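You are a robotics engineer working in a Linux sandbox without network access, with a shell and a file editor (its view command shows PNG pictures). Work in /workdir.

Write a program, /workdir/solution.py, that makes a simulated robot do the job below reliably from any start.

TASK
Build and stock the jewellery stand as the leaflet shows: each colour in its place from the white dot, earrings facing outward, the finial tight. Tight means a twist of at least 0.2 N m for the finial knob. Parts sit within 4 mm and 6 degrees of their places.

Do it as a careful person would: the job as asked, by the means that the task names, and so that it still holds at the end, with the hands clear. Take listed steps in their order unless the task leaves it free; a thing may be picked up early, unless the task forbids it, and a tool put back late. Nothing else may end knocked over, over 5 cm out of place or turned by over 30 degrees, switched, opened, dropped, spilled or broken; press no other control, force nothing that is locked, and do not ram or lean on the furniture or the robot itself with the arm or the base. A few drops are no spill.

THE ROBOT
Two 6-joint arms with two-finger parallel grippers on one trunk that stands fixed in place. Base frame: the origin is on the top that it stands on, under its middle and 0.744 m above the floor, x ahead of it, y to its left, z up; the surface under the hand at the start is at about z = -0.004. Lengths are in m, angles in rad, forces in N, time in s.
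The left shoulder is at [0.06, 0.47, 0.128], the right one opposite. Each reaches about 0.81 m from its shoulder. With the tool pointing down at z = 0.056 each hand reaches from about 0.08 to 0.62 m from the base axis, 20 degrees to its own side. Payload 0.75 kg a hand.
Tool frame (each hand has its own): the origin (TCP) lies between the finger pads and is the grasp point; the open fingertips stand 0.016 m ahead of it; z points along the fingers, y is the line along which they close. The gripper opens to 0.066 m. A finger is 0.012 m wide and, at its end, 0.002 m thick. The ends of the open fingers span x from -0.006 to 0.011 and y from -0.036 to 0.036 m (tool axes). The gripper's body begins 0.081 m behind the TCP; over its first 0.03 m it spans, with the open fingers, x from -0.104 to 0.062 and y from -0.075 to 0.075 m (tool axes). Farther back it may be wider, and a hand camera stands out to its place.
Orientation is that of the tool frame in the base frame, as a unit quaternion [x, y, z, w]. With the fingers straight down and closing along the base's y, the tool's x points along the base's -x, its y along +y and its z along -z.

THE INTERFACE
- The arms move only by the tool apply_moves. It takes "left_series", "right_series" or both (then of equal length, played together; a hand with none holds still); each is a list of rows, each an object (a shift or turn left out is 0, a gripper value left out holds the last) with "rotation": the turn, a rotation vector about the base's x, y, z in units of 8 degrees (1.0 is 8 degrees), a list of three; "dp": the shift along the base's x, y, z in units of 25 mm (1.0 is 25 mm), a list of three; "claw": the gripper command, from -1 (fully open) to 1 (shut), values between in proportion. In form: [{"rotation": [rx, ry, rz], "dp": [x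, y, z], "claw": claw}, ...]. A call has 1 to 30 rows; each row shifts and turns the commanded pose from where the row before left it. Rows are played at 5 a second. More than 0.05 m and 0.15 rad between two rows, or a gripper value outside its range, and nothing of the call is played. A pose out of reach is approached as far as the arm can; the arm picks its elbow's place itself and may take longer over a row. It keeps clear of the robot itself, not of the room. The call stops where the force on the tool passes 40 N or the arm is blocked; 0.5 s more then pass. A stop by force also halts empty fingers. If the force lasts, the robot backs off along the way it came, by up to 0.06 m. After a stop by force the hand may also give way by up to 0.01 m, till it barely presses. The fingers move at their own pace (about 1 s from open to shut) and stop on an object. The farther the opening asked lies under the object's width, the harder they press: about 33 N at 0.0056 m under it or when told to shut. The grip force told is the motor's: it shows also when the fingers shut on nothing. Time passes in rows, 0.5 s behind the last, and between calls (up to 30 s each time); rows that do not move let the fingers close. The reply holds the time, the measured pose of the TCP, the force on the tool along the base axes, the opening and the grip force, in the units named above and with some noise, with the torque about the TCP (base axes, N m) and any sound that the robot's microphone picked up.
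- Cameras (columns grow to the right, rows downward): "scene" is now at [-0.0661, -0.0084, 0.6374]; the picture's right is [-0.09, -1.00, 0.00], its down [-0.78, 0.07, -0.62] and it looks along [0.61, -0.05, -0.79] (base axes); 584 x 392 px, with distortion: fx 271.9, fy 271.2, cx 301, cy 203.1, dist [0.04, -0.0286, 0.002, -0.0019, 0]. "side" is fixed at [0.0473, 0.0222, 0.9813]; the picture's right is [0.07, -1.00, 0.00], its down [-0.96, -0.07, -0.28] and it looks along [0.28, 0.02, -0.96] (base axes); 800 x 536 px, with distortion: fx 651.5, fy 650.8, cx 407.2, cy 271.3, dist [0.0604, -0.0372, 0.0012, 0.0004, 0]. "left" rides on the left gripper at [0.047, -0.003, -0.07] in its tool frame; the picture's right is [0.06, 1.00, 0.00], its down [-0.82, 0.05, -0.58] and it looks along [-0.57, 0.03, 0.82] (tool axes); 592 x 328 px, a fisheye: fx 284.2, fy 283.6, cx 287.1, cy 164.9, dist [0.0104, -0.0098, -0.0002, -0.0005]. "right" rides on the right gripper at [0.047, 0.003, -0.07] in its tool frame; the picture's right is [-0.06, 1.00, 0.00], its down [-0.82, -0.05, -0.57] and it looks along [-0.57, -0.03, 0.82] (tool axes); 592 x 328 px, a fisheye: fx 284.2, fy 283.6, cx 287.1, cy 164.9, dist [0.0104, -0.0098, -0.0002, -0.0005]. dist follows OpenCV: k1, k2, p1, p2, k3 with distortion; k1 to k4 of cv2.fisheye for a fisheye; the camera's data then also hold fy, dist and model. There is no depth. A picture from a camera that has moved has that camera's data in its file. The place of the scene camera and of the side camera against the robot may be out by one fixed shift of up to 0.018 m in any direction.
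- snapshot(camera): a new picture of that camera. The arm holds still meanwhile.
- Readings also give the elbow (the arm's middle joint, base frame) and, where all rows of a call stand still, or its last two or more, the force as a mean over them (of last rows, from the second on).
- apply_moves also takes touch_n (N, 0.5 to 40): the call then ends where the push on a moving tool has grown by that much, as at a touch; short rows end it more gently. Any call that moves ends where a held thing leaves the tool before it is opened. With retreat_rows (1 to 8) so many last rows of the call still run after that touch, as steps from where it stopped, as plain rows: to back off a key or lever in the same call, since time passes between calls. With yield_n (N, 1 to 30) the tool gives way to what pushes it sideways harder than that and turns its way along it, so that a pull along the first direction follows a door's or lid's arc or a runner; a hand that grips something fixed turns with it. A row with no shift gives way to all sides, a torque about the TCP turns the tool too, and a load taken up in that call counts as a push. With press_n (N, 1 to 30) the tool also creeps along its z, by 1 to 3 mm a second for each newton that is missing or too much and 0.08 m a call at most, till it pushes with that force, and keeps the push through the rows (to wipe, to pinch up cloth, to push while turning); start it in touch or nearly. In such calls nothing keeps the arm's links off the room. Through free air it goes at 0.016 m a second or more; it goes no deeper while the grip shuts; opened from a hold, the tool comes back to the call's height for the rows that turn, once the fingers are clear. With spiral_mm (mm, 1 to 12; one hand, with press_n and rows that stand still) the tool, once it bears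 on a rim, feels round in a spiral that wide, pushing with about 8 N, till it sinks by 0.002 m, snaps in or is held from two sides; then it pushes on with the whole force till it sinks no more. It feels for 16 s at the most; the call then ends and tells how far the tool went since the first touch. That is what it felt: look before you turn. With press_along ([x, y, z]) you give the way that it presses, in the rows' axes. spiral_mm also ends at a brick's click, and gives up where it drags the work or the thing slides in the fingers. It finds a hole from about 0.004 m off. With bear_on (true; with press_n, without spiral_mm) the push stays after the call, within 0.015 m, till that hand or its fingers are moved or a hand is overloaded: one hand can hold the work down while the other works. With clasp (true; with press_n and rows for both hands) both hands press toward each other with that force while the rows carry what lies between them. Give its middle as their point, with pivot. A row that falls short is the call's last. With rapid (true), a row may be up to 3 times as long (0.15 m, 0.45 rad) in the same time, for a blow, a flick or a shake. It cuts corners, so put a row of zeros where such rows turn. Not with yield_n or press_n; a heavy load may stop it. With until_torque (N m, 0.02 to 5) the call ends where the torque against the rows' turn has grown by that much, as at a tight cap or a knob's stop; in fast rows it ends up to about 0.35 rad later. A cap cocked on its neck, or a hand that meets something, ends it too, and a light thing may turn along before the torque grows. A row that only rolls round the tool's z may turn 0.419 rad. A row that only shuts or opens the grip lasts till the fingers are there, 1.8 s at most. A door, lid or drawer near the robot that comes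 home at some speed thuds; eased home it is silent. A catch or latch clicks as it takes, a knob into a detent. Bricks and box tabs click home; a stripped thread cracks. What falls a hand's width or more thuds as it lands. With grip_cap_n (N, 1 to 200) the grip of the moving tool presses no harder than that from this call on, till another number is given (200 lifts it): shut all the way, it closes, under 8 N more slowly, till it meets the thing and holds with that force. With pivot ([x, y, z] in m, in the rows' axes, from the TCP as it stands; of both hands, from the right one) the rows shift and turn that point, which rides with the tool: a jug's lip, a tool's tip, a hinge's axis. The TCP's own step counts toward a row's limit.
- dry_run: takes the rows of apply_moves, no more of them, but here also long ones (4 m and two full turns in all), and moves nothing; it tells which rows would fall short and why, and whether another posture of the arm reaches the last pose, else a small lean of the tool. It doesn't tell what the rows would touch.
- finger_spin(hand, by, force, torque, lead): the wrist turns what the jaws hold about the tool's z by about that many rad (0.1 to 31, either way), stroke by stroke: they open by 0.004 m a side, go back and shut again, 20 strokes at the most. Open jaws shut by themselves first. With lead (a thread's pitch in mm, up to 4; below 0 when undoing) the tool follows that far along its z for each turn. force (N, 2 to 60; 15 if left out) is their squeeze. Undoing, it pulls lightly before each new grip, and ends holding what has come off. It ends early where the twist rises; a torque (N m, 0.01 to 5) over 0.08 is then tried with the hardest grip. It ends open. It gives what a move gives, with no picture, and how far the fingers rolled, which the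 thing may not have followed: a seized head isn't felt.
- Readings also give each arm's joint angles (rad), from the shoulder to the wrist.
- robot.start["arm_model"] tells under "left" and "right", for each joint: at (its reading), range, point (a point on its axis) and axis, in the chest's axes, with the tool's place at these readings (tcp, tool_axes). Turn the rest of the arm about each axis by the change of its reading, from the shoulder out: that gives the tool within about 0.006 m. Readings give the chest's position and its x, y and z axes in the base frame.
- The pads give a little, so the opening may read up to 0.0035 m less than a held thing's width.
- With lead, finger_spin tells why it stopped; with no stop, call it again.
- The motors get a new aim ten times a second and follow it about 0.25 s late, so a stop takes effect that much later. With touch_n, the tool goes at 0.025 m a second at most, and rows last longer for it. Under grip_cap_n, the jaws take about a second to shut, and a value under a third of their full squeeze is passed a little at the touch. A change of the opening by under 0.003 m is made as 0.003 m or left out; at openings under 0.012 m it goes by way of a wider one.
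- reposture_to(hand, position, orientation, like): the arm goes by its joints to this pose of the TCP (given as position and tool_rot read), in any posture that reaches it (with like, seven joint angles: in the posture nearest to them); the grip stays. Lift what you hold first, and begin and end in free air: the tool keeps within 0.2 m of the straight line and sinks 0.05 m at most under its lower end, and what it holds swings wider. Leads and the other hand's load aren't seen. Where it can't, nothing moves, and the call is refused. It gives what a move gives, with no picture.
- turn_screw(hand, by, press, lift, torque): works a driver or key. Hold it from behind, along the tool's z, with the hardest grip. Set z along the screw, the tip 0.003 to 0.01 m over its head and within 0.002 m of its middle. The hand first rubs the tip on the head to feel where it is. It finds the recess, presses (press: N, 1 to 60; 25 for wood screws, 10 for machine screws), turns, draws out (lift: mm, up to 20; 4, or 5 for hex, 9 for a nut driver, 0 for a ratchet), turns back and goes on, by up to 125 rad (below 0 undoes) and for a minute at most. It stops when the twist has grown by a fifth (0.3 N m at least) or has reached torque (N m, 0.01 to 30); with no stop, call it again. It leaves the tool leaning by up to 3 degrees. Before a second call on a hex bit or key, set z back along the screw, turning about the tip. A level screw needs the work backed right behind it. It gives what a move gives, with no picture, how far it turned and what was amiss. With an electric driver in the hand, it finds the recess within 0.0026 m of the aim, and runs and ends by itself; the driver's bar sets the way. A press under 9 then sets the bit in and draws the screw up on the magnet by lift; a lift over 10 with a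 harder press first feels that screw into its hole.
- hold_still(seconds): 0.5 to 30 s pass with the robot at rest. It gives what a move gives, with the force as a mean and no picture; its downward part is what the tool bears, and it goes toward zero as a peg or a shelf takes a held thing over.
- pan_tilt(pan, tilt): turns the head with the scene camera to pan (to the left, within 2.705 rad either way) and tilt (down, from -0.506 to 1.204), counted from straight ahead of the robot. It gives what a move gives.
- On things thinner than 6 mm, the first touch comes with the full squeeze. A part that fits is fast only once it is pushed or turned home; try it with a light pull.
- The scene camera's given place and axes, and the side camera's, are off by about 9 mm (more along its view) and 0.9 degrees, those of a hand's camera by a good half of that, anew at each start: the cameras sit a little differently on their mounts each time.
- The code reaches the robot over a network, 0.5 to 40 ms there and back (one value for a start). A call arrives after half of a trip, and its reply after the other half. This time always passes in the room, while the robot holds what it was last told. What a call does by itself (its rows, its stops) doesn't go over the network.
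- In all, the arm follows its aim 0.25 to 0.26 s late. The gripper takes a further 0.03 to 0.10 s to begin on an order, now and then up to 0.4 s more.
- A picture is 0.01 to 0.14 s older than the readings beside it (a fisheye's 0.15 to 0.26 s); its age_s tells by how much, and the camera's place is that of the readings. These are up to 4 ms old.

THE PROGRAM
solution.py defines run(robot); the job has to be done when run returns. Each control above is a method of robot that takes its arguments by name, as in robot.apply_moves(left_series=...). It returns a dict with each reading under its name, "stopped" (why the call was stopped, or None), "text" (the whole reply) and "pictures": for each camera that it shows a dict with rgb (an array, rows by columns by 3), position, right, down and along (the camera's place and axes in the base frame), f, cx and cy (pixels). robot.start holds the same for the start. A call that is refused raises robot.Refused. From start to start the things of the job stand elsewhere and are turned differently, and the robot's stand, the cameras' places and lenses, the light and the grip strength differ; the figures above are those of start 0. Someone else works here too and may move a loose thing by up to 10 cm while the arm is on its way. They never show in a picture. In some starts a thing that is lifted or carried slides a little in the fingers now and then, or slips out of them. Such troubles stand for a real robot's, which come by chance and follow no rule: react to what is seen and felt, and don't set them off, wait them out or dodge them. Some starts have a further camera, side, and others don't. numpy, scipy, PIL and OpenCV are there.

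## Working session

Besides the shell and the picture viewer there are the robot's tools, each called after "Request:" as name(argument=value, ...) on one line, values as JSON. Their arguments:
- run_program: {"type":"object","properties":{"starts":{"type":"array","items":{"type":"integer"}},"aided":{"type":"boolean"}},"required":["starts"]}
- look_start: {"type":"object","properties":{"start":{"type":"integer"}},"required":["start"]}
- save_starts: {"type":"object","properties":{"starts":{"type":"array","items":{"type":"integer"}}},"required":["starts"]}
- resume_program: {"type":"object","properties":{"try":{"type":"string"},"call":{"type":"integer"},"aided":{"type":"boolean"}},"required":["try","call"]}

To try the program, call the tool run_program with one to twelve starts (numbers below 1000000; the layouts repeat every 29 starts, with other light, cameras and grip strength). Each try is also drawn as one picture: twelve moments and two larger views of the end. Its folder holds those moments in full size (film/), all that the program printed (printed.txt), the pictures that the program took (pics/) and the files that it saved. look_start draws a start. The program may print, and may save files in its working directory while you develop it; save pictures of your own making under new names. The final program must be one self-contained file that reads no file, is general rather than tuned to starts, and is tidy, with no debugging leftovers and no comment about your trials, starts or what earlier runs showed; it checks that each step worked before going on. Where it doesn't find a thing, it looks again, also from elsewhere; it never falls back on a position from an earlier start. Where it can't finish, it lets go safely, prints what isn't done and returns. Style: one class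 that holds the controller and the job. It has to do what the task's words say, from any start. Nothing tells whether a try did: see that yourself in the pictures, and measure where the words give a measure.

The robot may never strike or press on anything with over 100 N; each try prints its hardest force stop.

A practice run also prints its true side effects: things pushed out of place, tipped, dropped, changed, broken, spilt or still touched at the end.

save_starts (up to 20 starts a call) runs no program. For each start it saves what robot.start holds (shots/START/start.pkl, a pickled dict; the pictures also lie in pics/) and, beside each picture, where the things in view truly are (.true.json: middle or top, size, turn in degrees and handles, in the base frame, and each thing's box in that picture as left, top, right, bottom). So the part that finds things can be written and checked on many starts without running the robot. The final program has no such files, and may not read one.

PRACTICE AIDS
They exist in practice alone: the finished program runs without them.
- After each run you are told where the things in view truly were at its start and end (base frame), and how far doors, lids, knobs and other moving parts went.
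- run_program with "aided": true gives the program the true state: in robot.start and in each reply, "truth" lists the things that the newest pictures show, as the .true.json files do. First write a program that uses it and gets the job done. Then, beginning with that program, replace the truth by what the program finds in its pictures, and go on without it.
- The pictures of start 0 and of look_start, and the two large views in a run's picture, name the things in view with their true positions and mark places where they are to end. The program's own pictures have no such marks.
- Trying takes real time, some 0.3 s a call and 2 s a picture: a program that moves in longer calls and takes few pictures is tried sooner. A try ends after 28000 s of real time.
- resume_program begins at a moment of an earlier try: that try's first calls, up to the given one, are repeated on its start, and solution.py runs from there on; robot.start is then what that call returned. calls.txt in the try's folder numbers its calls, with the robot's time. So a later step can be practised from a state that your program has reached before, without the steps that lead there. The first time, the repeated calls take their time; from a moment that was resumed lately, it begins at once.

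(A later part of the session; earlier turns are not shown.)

```bash
cd /workdir; ls; awk 'length>120 {print FILENAME": "FNR": "length}' dev/src/*.py; wc -l dev/src/*.py dev/core.py
```

```text
dev
pics
runs
shots
solution.py
start0
dev/src/2_shapes.py: 55: 122
dev/src/2_shapes.py: 60: 122
dev/src/3_vision.py: 105: 123
dev/src/3_vision.py: 266: 125
dev/src/3z_job.py: 47: 124
dev/src/4_est.py: 54: 123
dev/src/4_est.py: 154: 121
dev/src/6_find.py: 50: 124
dev/src/6_find.py: 86: 121
dev/src/6_find.py: 121: 124
dev/src/6_find.py: 122: 121
dev/src/6_find.py: 338: 122
dev/src/7_hands.py: 237: 121
dev/src/7_hands.py: 239: 121
dev/src/7_hands.py: 348: 125
   150 dev/src/1_geom.py
   162 dev/src/2_shapes.py
   305 dev/src/3_vision.py
    61 dev/src/3z_job.py
   207 dev/src/4_est.py
   170 dev/src/5_move.py
   372 dev/src/6_find.py
   449 dev/src/7_hands.py
    89 dev/src/8_work.py
  1977 dev/core.py
  3942 total
```

```bash
cd /workdir; cat dev/build.sh; cat dev/ed.py; sed -n 1,700p dev/core.py
```

```text
#!/bin/bash
cd /workdir/dev; python - <<'P'
import glob
out=''
for f in sorted(glob.glob('src/*.py')):
    t=open(f).read().strip('\n')+'\n'
    out+=('' if not out else '\n' if t.startswith('    ') else '\n\n')+t
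open('core.py','w').write(out)
P
def sub(f,a,b,n=1):
    import glob
    f=glob.glob('/workdir/dev/src/'+f+'_*')[0]
    t=open(f).read(); assert a in t,(f,a); open(f,'w').write(t.replace(a,b) if n==0 else t.replace(a,b,n))
"""Builds and stocks the jewellery stand.

The parts are found and measured by fitting the edges of their shapes to camera pictures.
One Kalman filter holds their poses together with the errors of the arms and cameras.
Each part is looked at before it is taken, in the fingers, and again once it is let go.
"""
from contextlib import contextmanager, suppress
from itertools import islice
from types import SimpleNamespace as Record

import cv2
import numpy as np
from scipy.optimize import linear_sum_assignment
from scipy.spatial.distance import cdist
from scipy.spatial.transform import Rotation

MM, DEG = 1e-3, np.pi / 180
UP = np.array([0.0, 0.0, 1.0])


# Poses are 4 x 4 matrices; these helpers take single ones or stacks of them.

def norm(v):
    return np.sqrt(np.einsum("...i,...i", v, v))


def unit(v):
    return v / (norm(v)[..., None] + 1e-12)


def frame(p=(0, 0, 0), R=np.eye(3)):
    p = np.asarray(p, float)
    M = np.zeros(np.broadcast_shapes(p.shape[:-1], R.shape[:-2]) + (4, 4))
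    M[..., :3, :3], M[..., :3, 3], M[..., 3, 3] = R, p, 1
    return M


def turn(axis, angle):
    i, j = (axis + 1) % 3, (axis + 2) % 3
    M = np.zeros(np.shape(angle) + (4, 4)) + np.eye(4)
    M[..., i, i] = M[..., j, j] = np.cos(angle)
    M[..., j, i], M[..., i, j] = np.sin(angle), -np.sin(angle)
    return M


def motion(x):
    """The pose for a shift and a rotation vector, given as six numbers."""
    x = np.array(x, float)
    R = Rotation.from_rotvec(x[..., 3:].reshape(-1, 3)).as_matrix()
    return frame(x[..., :3], R.reshape(x.shape[:-1] + (3, 3)))


def twist(M):
    """The shift and rotation vector of a pose."""
    w = Rotation.from_matrix(M[..., :3, :3].reshape(-1, 3, 3)).as_rotvec()
    return np.concatenate([M[..., :3, 3], w.reshape(M.shape[:-2] + (3,))], -1)


def inverse(M):
    R = np.swapaxes(M[..., :3, :3], -1, -2)
    return frame(-(R @ M[..., :3, 3:])[..., 0], R)


def carry(M, points):
    """Points (n x 3) moved by a pose, or by each pose of a stack."""
    return points @ np.swapaxes(M[..., :3, :3], -1, -2) + M[..., None, :3, 3]


def heading(v):
    return np.arctan2(v[..., 1], v[..., 0])


def lean(M):
    return np.arccos(np.clip(M[..., 2, 2], -1, 1))


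# The arm: waist, shoulder, elbow, forearm roll, wrist pitch and wrist roll.

JOINTS = [0, 1, 3, 4, 5, 6]
UPPER_ARM, CRANK, FOREARM, HAND = 0.30594, 0.1974, 0.3, 0.1998
LOWER = np.array([-1.9, -1.3, 0.5, -2.7, 0.2, -2.95])
UPPER = np.array([1.9, 1.17, 2.95, 2.7, 2.12, 2.95])
WEIGHTS = (0, 0, 8, 8.3, 0, 3.2)
GIVE = np.array([0, 3.4, 1.7, 12, 8, 0]) * 1e-3
FRICTION_LAG = np.array([2.5, 15.5, 7.5, 2, 3.5, 3]) * 1e-3
WIDEST = 0.066
PAD = np.array([4, 0, 10.5]) * MM
HEAD = np.array([-0.1, 0, 0.6])
PARKED = np.array([-0.1, -0.55, 1.7, 0, 1.8, 0])
SHOWING = np.array([1.15, -0.15, 1.35, 0, 1.9, 0])
OFFERING = np.array([1.15, -0.35, 1.95, 0, 0.35, 0])

# Balls (x, y, z, radius in mm) that cover a shut finger and the rest of the hand.
FINGER_BALLS = np.array([[1, 1.2, 13.5, 2], [7.5, 1.2, 13.5, 2], [-1, 3, 6, 3], [8, 3, 6, 3], [-3, 5.5, -3, 5],
                         [8, 6, -3, 5], [-6, 9, -15, 7], [9, 9, -15, 7], [-10, 13, -30, 10], [9, 13, -30, 10],
                         [-16, 16, -50, 14], [13, 16, -50, 14], [-18, 16, -70, 15], [10, 16, -70, 15]]) * MM
HAND_BALLS = np.array([[0, -55, -103, 27], [0, -20, -103, 27], [0, 20, -103, 27], [0, 55, -103, 27],
                       [50, 0, -79, 14], [40, 0, -100, 15], [-80, 0, -103, 30], [-45, 0, -125, 22],
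                       [0, 0, -140, 40], [0, 0, -195, 55]]) * MM


def links(shoulder, q):
    """The frames of the six links for joint angles q; the last one is the tool's."""
    q = np.moveaxis(np.asarray(q, float), -1, 0)
    waist = shoulder @ turn(2, q[0])
    upper = waist @ turn(1, q[1] + CRANK)
    fore = upper @ frame(UP * UPPER_ARM) @ turn(1, q[2] - CRANK)
    wrist = fore @ frame(UP * FOREARM) @ turn(2, q[3])
    hand = wrist @ turn(1, q[4])
    return [waist, upper, fore, wrist, hand, hand @ frame(UP * HAND) @ turn(2, q[5])]


def joints(M):
    """Joint angles for tool poses in the shoulder's axes, elbow up. A pose out of reach gives angles out of range."""
    wrist = M[..., :3, 3] - HAND * M[..., :3, 2]
    d, waist = norm(wrist), heading(wrist)
    slope = np.arccos(wrist[..., 2] / d)
    spare = UPPER_ARM ** 2 - FOREARM ** 2
    upper = slope - np.arccos(np.clip((d * d + spare) / (2 * UPPER_ARM * d), -1, 1)) - CRANK
    fore = slope + np.arccos(np.clip((d * d - spare) / (2 * FOREARM * d), -1, 1))
    R = turn(1, -fore) @ turn(2, -waist) @ M
    roll = np.arctan2(R[..., 2, 1], -R[..., 2, 0])
    return np.stack([waist, upper, fore - upper, heading(R[..., :3, 2]), lean(R), roll], -1)


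def slack(q):
    """How far the joints are from the nearest limit."""
    return np.minimum(q - LOWER, UPPER - q).min(-1)


def droop(q):
    """How far the joints give way under the arm's weight."""
    frames = links(np.eye(4), q[..., None, :] + np.eye(7, 6, -1) * 1e-4)
    energy = sum(weight * M[..., 2, 3] for weight, M in zip(WEIGHTS, frames))
    return GIVE * (energy[..., :1] - energy[..., 1:]) / 1e-4


def approaches(tilts, ways=range(0, 360, 15)):
    """Tool orientations: fingers down, turned several ways, and tilted about the closing line (degrees)."""
    return turn(2, np.array(ways) * DEG)[:, None] @ turn(1, np.pi + np.array(tilts) * DEG)


def swung(tool, centre, angles):
    """A tool pose turned clockwise about the upright through a point."""
    return frame(centre) @ turn(2, -np.asarray(angles)) @ frame(-centre) @ tool


def raised(tool, height):
    """A tool pose drawn back as nearly upward as the fingers' faces allow."""
    return frame(unit(UP - tool[..., :3, 1] * tool[..., 2:3, 1]) * height) @ tool


# Shapes, in mm at nominal size, standing on z = 0. A solid is a box (1, half x, half y, z0, z1) or a
# frustum (0, r0, r1, z0, z1). An edge sample is (point, tangent, polarity, length); polarity 1 marks
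# the rim of a darker patch and -1 that of a lighter one.

def line(a, b, step, polarity=0):
    a, b = np.array(a, float), np.array(b, float)
    n = int(np.ceil(norm(b - a) / step))
    t = (np.arange(n)[:, None] + 0.75) / (n + 0.5)
    return np.c_[a + (b - a) * t, np.tile(np.r_[unit(b - a), polarity, norm(b - a) / n], (n, 1))]


def circle(r, z, step, polarity=0):
    n = max(10, int(2 * np.pi * r / step))
    a, one = (np.arange(n) + 0.5) * 2 * np.pi / n, np.ones(n)
    return np.c_[r * np.cos(a), r * np.sin(a), z * one, -np.sin(a), np.cos(a), 0 * one,
                 polarity * one, 2 * np.pi * r / n * one]


def oblong(x, y, z, step, polarity=0):
    corners = [(-x, -y, z), (x, -y, z), (x, y, z), (-x, y, z)]
    return np.vstack([line(corners[k - 1], corners[k], step, polarity) for k in range(4)])


def placed(M, edges):
    return np.c_[carry(M, edges[:, :3]), edges[:, 3:6] @ M[:3, :3].T, edges[:, 6:]]


def around(edges, radius, angles):
    """Copies of edges, set out at a radius in several directions."""
    return np.vstack([placed(turn(2, angle * DEG) @ frame((radius, 0, 0)), edges) for angle in angles])


def shape(step, folds, turned=(), boxes=(), marks=(), crease=0.3):
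    """A shape that looks the same in so many turns about its z; 24 stands for a round one."""
    solids, edges, flanks = [(1, *box) for box in boxes], list(marks), [np.zeros((0, 8))]
    for x, y, z0, z1 in boxes:
        edges += [oblong(x, y, z, step) for z in (z0, z1)]
        edges += [line((a, b, z0), (a, b, z1), step) for a in (-x, x) for b in (-y, y)]
    for profile in turned:
        slopes = np.r_[0, heading(np.diff(profile, axis=0)), np.pi]
        edges += [circle(r, z, step) for (r, z), bend in zip(profile, np.diff(slopes)) if bend > 0.5]
        for (r0, z0), (r1, z1) in zip(profile, profile[1:]):
            if z1 > z0:
                solids.append((0, r0, r1, z0, z1))
                flanks.append(line((r0, 0, z0), (r1, 0, z1), step))
    solids, metres = np.array(solids) * [1, MM, MM, MM, MM], [MM, MM, MM, 1, 1, 1, 1, MM]
    reach = np.where(solids[:, 0], norm(solids[:, 1:3]), solids[:, 1:3].max(1))
    return Record(solids=solids, edges=np.vstack(edges) * metres, flanks=np.vstack(flanks) * metres,
                  folds=folds, crease=crease, height=solids[:, 4].max(), radius=reach.max())


RACK_BOX, RACK_GRID = (105, 42.3, 0, 19), [(x, y) for x in (-72.4, 0, 72.4) for y in (-24, 24)]
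SHAPES = {
    "base": shape(6, 6, [[(98.6, 1.8), (98.8, 25.5)]],
                  marks=[around(oblong(2, 20.9, 24.5, 4, 1), 71.9, range(0, 360, 60)), oblong(9.35, 9.35, 24.5, 3.3, 1)]),
    "post": shape(3, 4, [[(16, 18), (16, 21.5), (11, 30.5), (11, 91), (16, 99.5), (16, 103)], [(3, 191), (3, 200.7)]],
                  [(9, 9, 0, 18), (6.1, 6.1, 103, 191)]),
    "tier": shape(4, 4, [[(58.5, 1.8), (58.5, 12.1), (13, 12.1), (13, 62)]],
                  marks=[oblong(6.3, 6.3, 62, 2.7, 1), around(circle(4.2, 12.1, 3, 1), 43.9, range(45, 360, 90))]),
    "cone": shape(2, 24, [[(3.8, 0), (3.8, 10), (12.45, 10), (12.45, 16), (7.6, 16), (7.6, 25), (5.6, 46.5), (3.1, 50)]]),
    "ring": shape(2, 24, [[(11.65, 0), (11.65, 10)]], marks=[circle(8.9, 10, 2)], crease=1.5),
    "sign": shape(3, 2, boxes=[(46, 11, 0, 26)], marks=[oblong(6.3, 6.3, 26, 2.3, 1)]),
    "card": shape(2, 1, boxes=[(20, 1.5, 0, 60)],
                  marks=[line((x, -1.5, z), (x, 1.5, z), 2) for x in (-20, 20) for z in (0, 60)] * 2),
    "finial": shape(2, 24, [[(9.8, 0), (9.8, 9.6), (8.5, 12), (13.4, 14.7), (13.4, 23.6), (4, 31.2)]]),
    "rack": shape(5, 2, boxes=[RACK_BOX], marks=[line((x - 20, y, 65), (x + 20, y, 65), 5) for x, y in RACK_GRID]),
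    "block": shape(5, 2, boxes=[(82, 50, 0, 23.6)]),
    "trunk": shape(50, 24, [[(62, 0), (62, 20), (50, 20), (50, 70)]]),
    "neck": shape(50, 24, [[(28, 0), (28, 380)]]),
    "pedestal": shape(50, 4, [[(70, 0), (70, 160)]], [(105, 105, 0, 50)]),
}
RING_RIM, RING_HOLE = (circle(r, 10, 3)[:, :3] * MM for r in (10.2, 8.9))
DOT = around(circle(3, 26.5, 2), 88.9, [270])[:, :3] * MM
RACK_SLOTS = frame(np.array([(x, y, 5) for x, y in RACK_GRID]) * MM)
CARD_HEAD = line((-14, 0, 53), (14, 0, 53), 3)[:, :3] * MM
EARRINGS = np.array([(x + aside, -2.5, z) for z in range(28, 37) for x in (-8.3, 8.3) for aside in (-8.3, 0, 8.3)]) * MM
HOOKS = np.array([(x + aside, -2.5, z) for z in range(42, 49) for x in (-9, -8, 8, 9) for aside in (-4, 0, 4)]) * MM


def leaflet(size):
    grid = [line((x, -1, 8), (x, -1, 256 * size), 15) for x in (-65 * size, 65 * size)]
    grid += [line((-192 * size, -1, z * size), (192 * size, -1, z * size), 15) for z in (89, 173, 256)]
    board = shape(15, 1, boxes=[(199 * size, 1, 0, 290 * size)], marks=grid, crease=0.8)
    return board, turn(2, -90 * DEG) @ turn(0, -27 * DEG), 60 * DEG


def grounded(form, M):
    """The pose in which a shape, turned like M, touches the ground with its middle over the origin."""
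    M = frame(R=M[:3, :3]) @ frame(-UP * form.height / 2)
    return frame(-UP * carry(M, form.edges[:, :3])[:, 2].min()) @ M


def tipped(kind, axis, angle, period):
    return SHAPES[kind], grounded(SHAPES[kind], turn(axis, angle * DEG)), period * DEG


# The ways in which each kind may rest on the table: its shape, its pose, and the range of turns to search.
RESTS = {kind: [(form, frame(), 2 * np.pi / form.folds)] for kind, form in SHAPES.items()}
RESTS["leaflet"] = [leaflet(1.055 ** k) for k in range(5)]
RESTS["block"] += [tipped("block", axis, 90, 180) for axis in (0, 1)]
RESTS["cone"] += [tipped("cone", 1, 102.5, 360)]
RESTS["post"] += [tipped("post", 1, 90, 360)]


def flips(form):
    """A shape's own pose, and that pose turned by half a turn about the z, x and y through its middle."""
    middle = frame(UP * form.height / 2)
    return middle @ np.array([frame()] + [turn(axis, np.pi) for axis in (2, 0, 1)]) @ inverse(middle)


def extent(form, rest):
    """How far a resting shape reaches out over the table."""
    return norm(carry(rest, form.edges[:, :3])[:, :2]).max()


def outline(form, eye):
    """The edge samples of a shape, with the flanks of its round solids as seen from eye."""
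    r, _, z, dr, _, dz, polarity, length = np.tile(form.flanks, (2, 1)).T
    graze = (r + dr / dz * (eye[2] - z)) / (norm(eye[:2]) + 1e-9)
    a = heading(eye) + np.repeat([-1, 1], len(form.flanks)) * np.arccos(np.clip(graze, -1, 1))
    c, s = np.cos(a), np.sin(a)
    return np.vstack([form.edges, np.c_[r * c, r * s, z, dr * c, dr * s, dz, polarity, length * (abs(graze) < 0.97)]])


def corners(solid):
    is_box, a, b, z0, z1 = solid
    if is_box:
        return np.array([(x, y, z) for x in (-a, a) for y in (-b, b) for z in (z0, z1)])
    return np.vstack([circle(a, z0, a / 2), circle(b, z1, b / 2)])[:, :3]


def blocked(solids, p, d, skin=0.1 * MM):
    """Which of the segments from p to p + d pass through one of the solids."""
    is_box, a, b, z0, z1 = solids.T[..., None]
    d = np.where(abs(d) < 1e-9, 1e-9, d)

    def between(k, low, high, t0, t1):
        u, v = (low + skin - p[:, k]) / d[:, k], (high - skin - p[:, k]) / d[:, k]
        return np.maximum(t0, np.minimum(u, v)), np.minimum(t1, np.maximum(u, v))

    t0, t1 = between(2, z0, z1, 0, 1)
    enter, leave = between(1, -b, b, *between(0, -a, a, t0, t1))
    speed, taper = norm(d[:, :2]), (b - a) / (z1 - z0)
    nearest = -(p[:, :2] * d[:, :2]).sum(1) / speed ** 2
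    miss, growth = norm(p[:, :2] + d[:, :2] * nearest[:, None]), taper * d[:, 2]
    t = np.clip(nearest + growth * miss / speed / np.sqrt(np.maximum(speed ** 2 - growth ** 2, 1e-18)), t0, t1)
    inside = np.hypot(miss, speed * (t - nearest)) < a + taper * (p[:, 2] - z0) + growth * t - skin
    return np.where(is_box, enter < leave, (t0 < t1) & inside).any(0)


def distance(solids, points):
    """The distance of each point from the nearest of the solids."""
    x, y, z = np.moveaxis(points, -1, 0)
    r, best = np.hypot(x, y), np.inf
    for is_box, a, b, z0, z1 in solids:
        level = np.clip(z, z0, z1)
        if is_box:
            aside = np.hypot(np.maximum(abs(x) - a, 0), np.maximum(abs(y) - b, 0))
        else:
            aside = np.maximum(r - a - (b - a) * (level - z0) / (z1 - z0), 0)
        best = np.minimum(best, aside ** 2 + (z - level) ** 2)
    return np.sqrt(best)


# Pictures. A view is a picture with its lens, its gradients and the mask of what it shows freely.

FINGER_EDGE = np.array([[-11.9, 2.85, -15], [-1.2, -0.1, 14.6], [9.2, -0.1, 14.6], [16.5, 19.3, -25]])
FINGER_HULL = np.vstack([FINGER_EDGE, [[-30, 6, -66], [-30, 26, -66], [25, 5, -43], [25, 26, -43], [26, 26, -68]]]) * MM


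def project(view, X):
< truncated lines 337-443 >
...st(view, M, EARRINGS)
    return weight * (1 + contrast(view, M, HOOKS)[0] if plain > 0.45 else -1)


def grain(view):
    """Edge directions as vectors of twice the angle, of about even length along the crests of edges."""
    uu, vv, uv = (np.einsum("ijk,ijk->ij", a, b) for a, b in ((view.du,) * 2, (view.dv,) * 2, (view.du, view.dv)))
    power, angle = uu + vv, np.arctan2(2 * uv, uu - vv) / 2
    pixels, across = np.indices(power.shape[::-1]).T, 2 * np.dstack([np.cos(angle), np.sin(angle)])
    crest = (view.free > 0) & (power > np.maximum(sample(power, pixels + across), sample(power, pixels - across)))
    return np.dstack([uu - vv, 2 * uv]) * (crest / (power + 30) * 1.5)[..., None]


def trace(view, M, edges):
    """Pixels, normals and pixel lengths of edge samples for poses M in the camera's axes."""
    pixels = project(view, carry(M, edges[:, :3]))
    run = (project(view, carry(M, edges[:, :3] + 1e-5 * edges[:, 3:6])) - pixels) / 1e-5
    return pixels, unit(run)[..., ::-1] * [-1, 1], norm(run) * edges[:, 7]


def visible(form, M, screens=()):
    """The edges to be seen of a shape at M. Screens are (solids, pose) that may stand in the way.

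    Creases have a weight of their own against marks and the outline."""
    eye = inverse(M)[:3, 3]
    edges = outline(form, eye)
    p = edges[:, :3] + abs(edges[:, 6:7]) * UP * 1.2 * MM
    edges[blocked(form.solids, p, unit(p - eye) * 5 * MM) & (edges[:, 6] == 0), 7] *= form.crease
    edges[blocked(form.solids, p, eye - p), 7] = 0
    for solids, pose in screens:
        A = inverse(pose) @ M
        edges[blocked(solids, carry(A, p), (eye - p) @ A[:3, :3].T), 7] = 0
    return edges[edges[:, 7] > 0]


def nearest_edges(view, pixels, normals, polarity, reach):
    """For each sample, the offset along its normal of the likeliest edge, and that edge's strength."""
    offsets = np.arange(-reach - 1, reach + 1.01, 0.5)
    probes = pixels[:, None] + normals[:, None] * offsets[:, None]
    slope = sample(view.du, probes) * normals[:, None, :1] + sample(view.dv, probes) * normals[:, None, 1:]
    size = norm(slope) * (slope.sum(2) * polarity[:, None] >= 0)
    inner = size[:, 2:-2]
    merit = np.sqrt(inner) * (inner >= size[:, 1:-3]) * (inner > size[:, 3:-1])
    merit *= np.exp(-0.5 * (offsets[2:-2] / reach) ** 2)
    row, k = np.arange(len(size)), merit.argmax(1) + 2
    a, b, c = size[row, k - 2], size[row, k], size[row, k + 2]
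    offset = offsets[k] + np.clip(0.5 * (a - c) / np.minimum(a - 2 * b + c, -1e-6), -0.5, 0.5)
    found = (merit.max(1) > 0) & (sample(view.free, probes[row, k]) == 255)
    return offset, found * b * b / (b * b + 25)


def agreement(directions, pixels, normals, length):
    """How well edge samples, in each of several placings, lie along a picture's edges."""
    wanted = np.c_[normals[:, 0] ** 2 - normals[:, 1] ** 2, 2 * normals.prod(1)] * length[:, None]
    return np.tensordot(sample(directions, pixels), wanted) / length.sum()


def rough_fit(view, edges, M, root, rng):
    """Searches the likely poses M @ motion(root @ u) for the one whose edges lie best; gives u."""
    edges = edges[::1 + len(edges) // 110]
    pixels, normals, length = trace(view, M, edges)
    flow = (project(view, carry(M @ motion(root.T * 1e-3), edges[:, :3])) - pixels) / 1e-3
    across = (flow * normals).sum(2)
    power, axes = np.linalg.eigh(across * length @ across.T / length.sum())
    spread = np.sqrt(np.maximum(power, 1e-9))
    best = np.zeros((1, 6))
    for width, blur in ((np.inf, 2.5), (4, 1.5), (1.5, 0.8)):
        if spread.max() > blur:
            sigma = np.minimum(1.3, width / spread) * (spread > 0.5 * blur)
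            count = int(np.clip(np.prod(1 + 3 * sigma * spread / blur), 600, 7000))
            tries = np.resize(best, (count, 6)) + rng.normal(size=(count, 6)) * sigma @ axes.T
            blurred = cv2.GaussianBlur(view.grain, (0, 0), blur)
            scores = agreement(blurred, pixels + np.tensordot(tries, flow, 1), normals, length)
            best = tries[np.argsort(0.003 * (tries ** 2).sum(1) - scores)[:int(2 * blur ** 2)]]
    return best[0]


def fit(view, form, M, spread, screens, rng):
    """Fits a shape, expected at M with covariance spread, to a view.

    Gives the twist from M, its information, and the shares of the expected edges that are there or lost in glare."""
    def shown(pose):
        edges = visible(form, pose, screens)
        return edges[sample(view.free, project(view, carry(pose, edges[:, :3]))) == 255]

    edges, root = shown(M), np.linalg.cholesky(spread)
    unseen = Record(share=0, glare=0, length=0, surprise=0, twist=np.zeros(6))
    if len(edges) < 10:
        return unseen
    u = rough_fit(view, edges, M, root, rng)
    for k, reach in enumerate((3, 2, 2, 1.5, 1.5)):
        poses = M @ motion((u + np.eye(7, 6, -1) * 1e-3) @ root.T)
        edges = shown(poses[0]) if k in (0, 2) else edges
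        if len(edges) < 10:
            return unseen
        pixels, normals, length = trace(view, poses[0], edges)
        offset, strength = nearest_edges(view, pixels, normals, edges[:, 6], reach)
        A = ((project(view, carry(poses[1:], edges[:, :3])) - pixels) * normals).sum(2) / 1e-3
        trust, step = strength * length * 4 / np.sqrt(length.sum() + 50), np.zeros(6)
        for width in (1, 0.6, 0.45):
            weight = trust / (1 + ((offset - step @ A) / (width * reach)) ** 2) ** 2
            information = A * weight @ A.T
            step = np.linalg.solve(information + np.eye(6), A @ (weight * offset) - u)
        u = u + step
    there = strength * np.exp(-(offset - step @ A) ** 2)
    whiten = np.linalg.inv(root)
    return Record(twist=root @ u, information=whiten.T @ information @ whiten, surprise=norm(u),
                  share=np.average(there, weights=length), length=length.sum(),
                  glare=np.average(sample(view.glare, pixels), weights=length))


def table_grid(step):
    """Points over the part of the table that the arms can reach."""
    return np.mgrid[step / 2 - 0.05:0.7 + step / 2:step, step / 2 - 0.58:0.55 + step / 2:step, 0:1].reshape(3, -1).T


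def spin(view, form, M):
    """The turn about its z that lays a round shape's holes best on dark patches."""
    marks, turns = form.edges[form.edges[:, 6] != 0], turn(2, np.linspace(-np.pi, np.pi, 60) / form.folds)
    pixels, normals, length = trace(view, M @ turns, marks)
    slope = sample(view.du, pixels).sum(2) * normals[..., 0] + sample(view.dv, pixels).sum(2) * normals[..., 1]
    return turns[(slope * length * (sample(view.free, pixels) > 0)).sum(1).argmax()]


def sweep(view, form, table, rest, period, far):
    """Searches a whole view for a shape that rests on the table, whose pose in the camera's axes is given.

    Yields the likeliest poses on the table, best first, each with its covariance."""
    eye = inverse(table)[:3, 3]
    reach = extent(form, rest)
    blur = np.clip(0.06 * reach * view.focal[0] / eye[2], 0.7, 4)
    step, tile = 1.8 * blur * eye[2] / view.focal[0], 0.3 * eye[2]
    yaws = np.linspace(-period / 2, period / 2, int(0.7 * period * reach / step) + 1, endpoint=False)
    offsets = np.mgrid[-tile / 2:tile / 2:step, -tile / 2:tile / 2:step, 0:1].reshape(3, -1).T
    blurred, spots = cv2.GaussianBlur(view.grain, (0, 0), blur), np.zeros((0, 5))
    for centre in table_grid(tile):
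        if norm(centre - eye) > far:
            continue
        shifts = offsets[sample(view.free, project(view, carry(table, centre + offsets))) > 0]
        scores = []
        for M in table @ frame(centre) @ turn(2, yaws) @ rest if len(shifts) else ():
            edges = visible(form, M)
            edges = edges[::1 + len(edges) // 60]
            pixels, normals, length = trace(view, M, edges)
            flow = (project(view, carry(M, edges[:, :3]) + 1e-4 * table[:3, :3].T[:, None]) - pixels) / 1e-4
            scores.append(agreement(blurred, pixels + np.tensordot(shifts, flow, 1), normals, length))
        if scores:
            spots = np.vstack([spots, np.c_[centre + shifts, yaws[np.argmax(scores, 0)], np.max(scores, 0)]])
    while len(spots):
        spot = spots[spots[:, 4].argmax()]
        spots = spots[norm(spots[:, :3] - spot[:3]) > 4.5 * step]
        pose = frame(spot[:3]) @ turn(2, spot[3]) @ rest
        shifts = np.vstack([np.hypot(0.7 * step, 1.5 * MM) * np.eye(2, 3), 0.045 * eye[2] * (eye - spot[:3])]) @ pose[:3, :3]
        spread = np.diag([0.5 * MM] * 3 + [0.7 * DEG] * 3) ** 2
        spread[:3, :3] += shifts.T @ shifts
        spread[3:, 3:] += np.outer(rest[2, :3], rest[2, :3]) * (1.5 * step / reach) ** 2
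        yield pose, spread


def best_shift(views, form, pose, shifts):
    """The pose, shifted to where the shape lies best on the strange edges of all views, and its score there."""
    scores = -1.0 * (carry(pose, form.edges[:, :3])[:, 2].min() + shifts[:, 2] < -0.05 * form.height - 0.004)
    for view in views:
        M = view.table @ pose
        edges = visible(form, M)
        pixels, normals, length = trace(view, M, edges[::1 + len(edges) // 50])
        moved = project(view, carry(view.table, pose[:3, 3] + pose[:3, 2] * form.height / 2 + shifts))
        moved = np.float32(moved - moved[len(moved) // 2])
        scores += agreement(view.blurred, np.float32(pixels) + moved[:, None], normals, length)
    return frame(shifts[scores.argmax()]) @ pose, scores.max() / len(views)


def tumble(views, form, places, rng):
    """Searches several views together for a shape that may lie anyhow, near one of the places."""
    density, poses = 1, []
    for view in views:
        busy = cv2.GaussianBlur(norm(view.grain) ** 2, (0, 0), min(800 * form.radius, 25))
        density = density * (0.03 + sample(busy, project(view, carry(view.table, places))))
    for _ in range(min(7, len(places))):
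        place = places[density.argmax()]
        density[abs(places - place).max(1) < 0.035] = 0
        turns = Rotation.from_quat(rng.normal(size=(int(8000 * max(form.height, 2 * form.radius)), 4)))
        poses += list(frame(place, turns.as_matrix()) @ frame(-form.edges[:, :3].mean(0)))
    for step, count, blur, keep in ((5 * MM, 5, 3, 60), (2 * MM, 3, 2, 20), (MM, 2, 1, 5), (MM / 2, 2, 0.7, 1)):
        for view in views:
            view.blurred = cv2.GaussianBlur(view.grain, (0, 0), blur)
        shifts = (np.indices([2 * count + 1] * 3).reshape(3, -1).T - count) * step
        ranked = sorted((best_shift(views, form, pose, shifts) for pose in poses), key=lambda result: -result[1])
        middle, swing = frame(UP * form.height / 2), step / max(form.height, 2 * form.radius)
        poses = [pose @ middle @ motion(np.r_[0, 0, 0, rng.normal(size=3) * 1.5 * swing * (k > 0)]) @ inverse(middle)
                 for pose, _ in ranked[:keep] for k in range(20)]
    return ranked[0][0]


# The job, as the leaflet shows it. Angles count from the base's x, with the white dot at 270 degrees.

LARGE = {"leaflet": 1, "base": 1, "block": 1, "rack": 1, "tier": 1, "sign": 1, "post": 1}
SMALL = {"cone": 4, "ring": 4, "finial": 1}
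NEAR = 0.33
CARD_COLOURS = {"green": (75, 130, 50), "blue": (45, 85, 150), "purple": (105, 50, 130),
                "yellow": (205, 165, 30), "orange": (210, 105, 25), "red": (175, 35, 35)}
RING_COLOURS = ("yellow", "red", "teal", "white")


def grasp(height, width, tilts, ways=range(0, 360, 15), corner=0, edgewise=False):
    """A way to hold a part: the height and its width there (mm), and the tool's orientations (degrees).

    With corner, tilted fingers hold it higher up, so that their corners reach no lower than upright ones.
    Edgewise, the very fingertips lift a card that lies flat, with too little force to bend it."""
    turns = approaches(sorted({sign * tilt for tilt in tilts for sign in (-1, 1)}), ways)
    heights = height + corner * abs(turns[..., 2, :1] * turns[..., 2, 2:3])
    pads = frame((UP * heights - 4.5 * edgewise * turns[..., :3, 2]) * MM) @ turns
    return Record(height=height * MM, width=width * MM, pads=pads, edgewise=edgewise, round=len(ways) > 4)


GRASPS = {"card": [grasp(56.5, 3, range(0, 61, 10), (0, 180), corner=4.8),
                   *(grasp(height, 40, (80, 90, 100), (90, 270), edgewise=True) for height in (30, 20, 40, 10, 50))],
          "post": [grasp(158, 12.2, range(0, 131, 10), range(0, 360, 90))],
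          "tier": [grasp(50, 26, range(0, 91, 10))],
          "cone": [grasp(29, 14.8, range(0, 111, 10)), grasp(13, 24.9, range(120, 161, 10)),
                   grasp(3, 7.6, range(100, 161, 10))],
          "ring": [grasp(8.5, 23.3, range(0, 81, 10))],
          "sign": [grasp(16, 22, range(0, 81, 10), (0, 180))],
          "finial": [grasp(21, 26.8, range(0, 161, 10))]}
PECKS = np.array([(0, 0, 0)] + [0.55 * MM * np.sqrt(k) * turn(2, 2.4 * k)[:3, 0] for k in range(14)])
CLEAR = 0.013
MEETING = (0.25, 0, 0.3)

# The sign of the hand's tilt at which its camera does not show a long part's foot.
BLIND_TILT = {"card": 1, "post": -1}


def part(kind, colour, parent, angle, radius, height, depth):
    """A part: its kind and colour, what it sits on, its place there (degrees, mm), and how deep it goes in."""
    place = turn(2, angle * DEG) @ frame((radius * MM, 0, height * MM)) @ turn(2, 90 * DEG * (kind == "card"))
    return Record(kind=kind, colour=colour, parent=parent, place=place, depth=depth * MM,
                  name=colour + " " + kind if colour else kind)


PEGS = (135, 45, 315, 225)
PARTS = [*(part("card", colour, "base", a, 71.9, 10.2, 15) for colour, a in zip(CARD_COLOURS, (60, 120, 180, 0, 300, 240))),
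         part("post", None, "base", 0, 0, 6.5, 18),
         part("tier", None, "post", 0, 0, 102.6, 88.4),
         *(part("cone", None, "tier", a, 43.9, 1.8, 10) for a in PEGS),
         *(part("ring", colour, "tier", a, 43.9, 17.8, 34) for colour, a in zip(RING_COLOURS, PEGS)),
         part("sign", None, "post", 0, 0, 165.2, 26),
         part("finial", None, "post", 0, 0, 196, 4.8)]

# The twist (N m) that the finial must take beyond the wrist's friction.
TIGHT = 0.22

# How far (mm, degrees) a thing may have been nudged on the table, have slid in the fingers, or sit off its seat.
NUDGE, SLIDE = (5, 5, 0, 0, 0, 6), (3, 0.2, 3, 1, 8, 1)
PLAY = {**dict.fromkeys(GRASPS, (0.5, 0.5, 0.5, 0.5, 0.5, 1)), "card": (0.6, 0.5, 0.4, 2.5, 0.7, 1),
        "ring": (0.9, 0.9, 0.5, 1, 1, 0), "finial": (0.7, 0.7, 2, 0.5, 0.5, 0)}


class StandBuilder:
    """The controller and the job. A step that cannot be done raises RuntimeError, and is tried anew."""

    def __init__(self, robot):
        self.robot, self.reading = robot, robot.start
        self.rng, self.task, self.setbacks, self.tight = np.random.default_rng(0), None, 0, False
        self.clear()

    # What is known: the filter and what the cameras tell it.

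    def clear(self):
        """Begins with no knowledge but that of the robot's own build."""
        self.state, self.covariance = np.zeros(0), np.zeros((0, 0))
        self.size = self.new_states([0.035])
```

```bash
cd /workdir; sed -n 335,446p dev/core.py
```

```text
        flat = np.stack([a * gain + k[3] * s, b * gain + k[2] * s], -1)
    return flat * view.focal + view.centre


def sample(image, pixels):
    flat = np.asarray(pixels, np.float32).reshape(-1, 2)
    padded = np.vstack([flat, np.zeros((1024 - len(flat) % 1024, 2), np.float32)])
    values = cv2.remap(image, padded.reshape(-1, 1024, 2), None, cv2.INTER_LINEAR)
    return values.reshape((-1,) + image.shape[2:])[:len(flat)].reshape(pixels.shape[:-1] + image.shape[2:])


def camera_pose(picture):
    u, _, v = np.linalg.svd(np.stack([picture["right"], picture["down"], picture["along"]], 1))
    return frame(picture["position"], u @ v)


def gradient(colour, *order):
    """A picture's slope. Changes of hue count double, as shadows do not make them."""
    slope, hue = cv2.Scharr(colour, -1, *order) / 32, unit(cv2.GaussianBlur(colour, (0, 0), 1.5) + 8)
    return 2.2 * slope - 1.2 * hue * np.einsum("ijk,ijk->ij", slope, hue)[..., None]


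def make_view(picture):
    colour = cv2.GaussianBlur(np.asarray(picture["rgb"], np.float32), (0, 0), 0.6)
    colour *= np.clip(160 / (1 + np.percentile(colour[::4, ::4].mean(2), 75)), 1, 2)
    free = np.zeros(colour.shape[:2], np.uint8)
    free[2:-2, 2:-2] = 255
    view = Record(fisheye=picture.get("model") == "fisheye", dist=picture.get("dist", [0] * 5),
                  focal=np.array([picture["f"], picture.get("fy", picture["f"])]),
                  centre=np.array([picture["cx"], picture["cy"]]), colour=colour, free=free,
                  du=gradient(colour, 1, 0), dv=gradient(colour, 0, 1))
    view.glare = cv2.erode(np.float32((colour > 0.94 * colour.max((0, 1))).all(2)), np.ones((3, 3)))
    if view.fisheye:
        rows, columns = np.indices(free.shape)
        free[np.hypot(columns - view.centre[0], rows - view.centre[1]) > view.focal[0]] = 0
    return view


def silhouette(view, bodies):
    """The mask of convex bodies, each given by its corners in the camera's axes."""
    mask, t = np.zeros_like(view.free), np.linspace(0, 0.5, 4)[:, None, None, None]
    for body in bodies:
        points = body * t + body[:, None] * (1 - t)
        points = points[unit(points)[..., 2] > 0.3]
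        if len(points):
            cv2.fillConvexPoly(mask, cv2.convexHull(project(view, points).round().astype(np.int32)), 1)
    return mask


def grown(mask, margin):
    return cv2.dilate(mask, np.ones((2 * margin + 1,) * 2)) > 0


def tint(colours):
    """Two numbers for the hue and, with little weight, one for the brightness."""
    return np.log(np.add(colours, 8)) @ np.array([[1, 0, 0.07], [-1, 0.7, 0.07], [0, -0.7, 0.07]])


def ring_colour(rim, body):
    """Names a ring's colour from the tints on its rim, which glare makes pale, and on its whole body."""
    (rim_red, rim_yellow, _), (red, yellow, _) = np.median(rim, 0), body.mean(0)
    if min(rim_red, red) < -0.085:
        return "teal"
    if rim_red + red - rim_yellow > 0.46:
        return "red"
    return "yellow" if yellow > 0.33 else "white"


def standing_out(view, mask):
    """How well, from 0 to 1, a patch differs in colour from what lies round it."""
    free = view.free > 0
    inner, outer = tint(view.colour[free & (mask > 0)]), tint(view.colour[free & grown(mask, 5) & ~grown(mask, 2)])
    if min(len(inner), len(outer)) < 9:
        return 0
    inner, outer = (norm(pixels - np.median(outer, 0)) for pixels in (inner, outer))
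    limit = 0.45 * np.percentile(inner, 70)
    return np.mean(inner > limit) * np.mean(outer < limit) ** 2


def plainness(view, mask):
    """The share of a patch that has its main colour."""
    tints = tint(view.colour[mask > 0])
    return np.mean(norm(tints - np.median(tints, 0)) < 0.08)


def contrast(view, M, triples):
    """How much the middle points of triples on a card's face differ from their neighbours, and how squarely it is seen."""
    pixels, facing = project(view, carry(M, triples)).reshape(-1, 3, 2), unit(M[:3, 3]) @ M[:3, 1]
    seen = facing > 0.25 and sample(view.free, pixels).mean() > 245
    return norm(np.array([0.5, -1, 0.5]) @ np.log(sample(view.colour, pixels) + 8)).mean(), facing * seen


def earrings(view, M):
    """A vote on whether a card is the right way round at M: below 0 where its face is bare, highest where the
    hooks are at the top."""
    plain, weight = contrast(view, M, EARRINGS)
    return weight * (1 + contrast(view, M, HOOKS)[0] if plain > 0.45 else -1)


def grain(view):
    """Edge directions as vectors of twice the angle, of about even length along the crests of edges."""
    uu, vv, uv = (np.einsum("ijk,ijk->ij", a, b) for a, b in ((view.du,) * 2, (view.dv,) * 2, (view.du, view.dv)))
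    power, angle = uu + vv, np.arctan2(2 * uv, uu - vv) / 2
    pixels, across = np.indices(power.shape[::-1]).T, 2 * np.dstack([np.cos(angle), np.sin(angle)])
    crest = (view.free > 0) & (power > np.maximum(sample(power, pixels + across), sample(power, pixels - across)))
    return np.dstack([uu - vv, 2 * uv]) * (crest / (power + 30) * 1.5)[..., None]


def trace(view, M, edges):
    """Pixels, normals and pixel lengths of edge samples for poses M in the camera's axes."""
    pixels = project(view, carry(M, edges[:, :3]))
    run = (project(view, carry(M, edges[:, :3] + 1e-5 * edges[:, 3:6])) - pixels) / 1e-5
```

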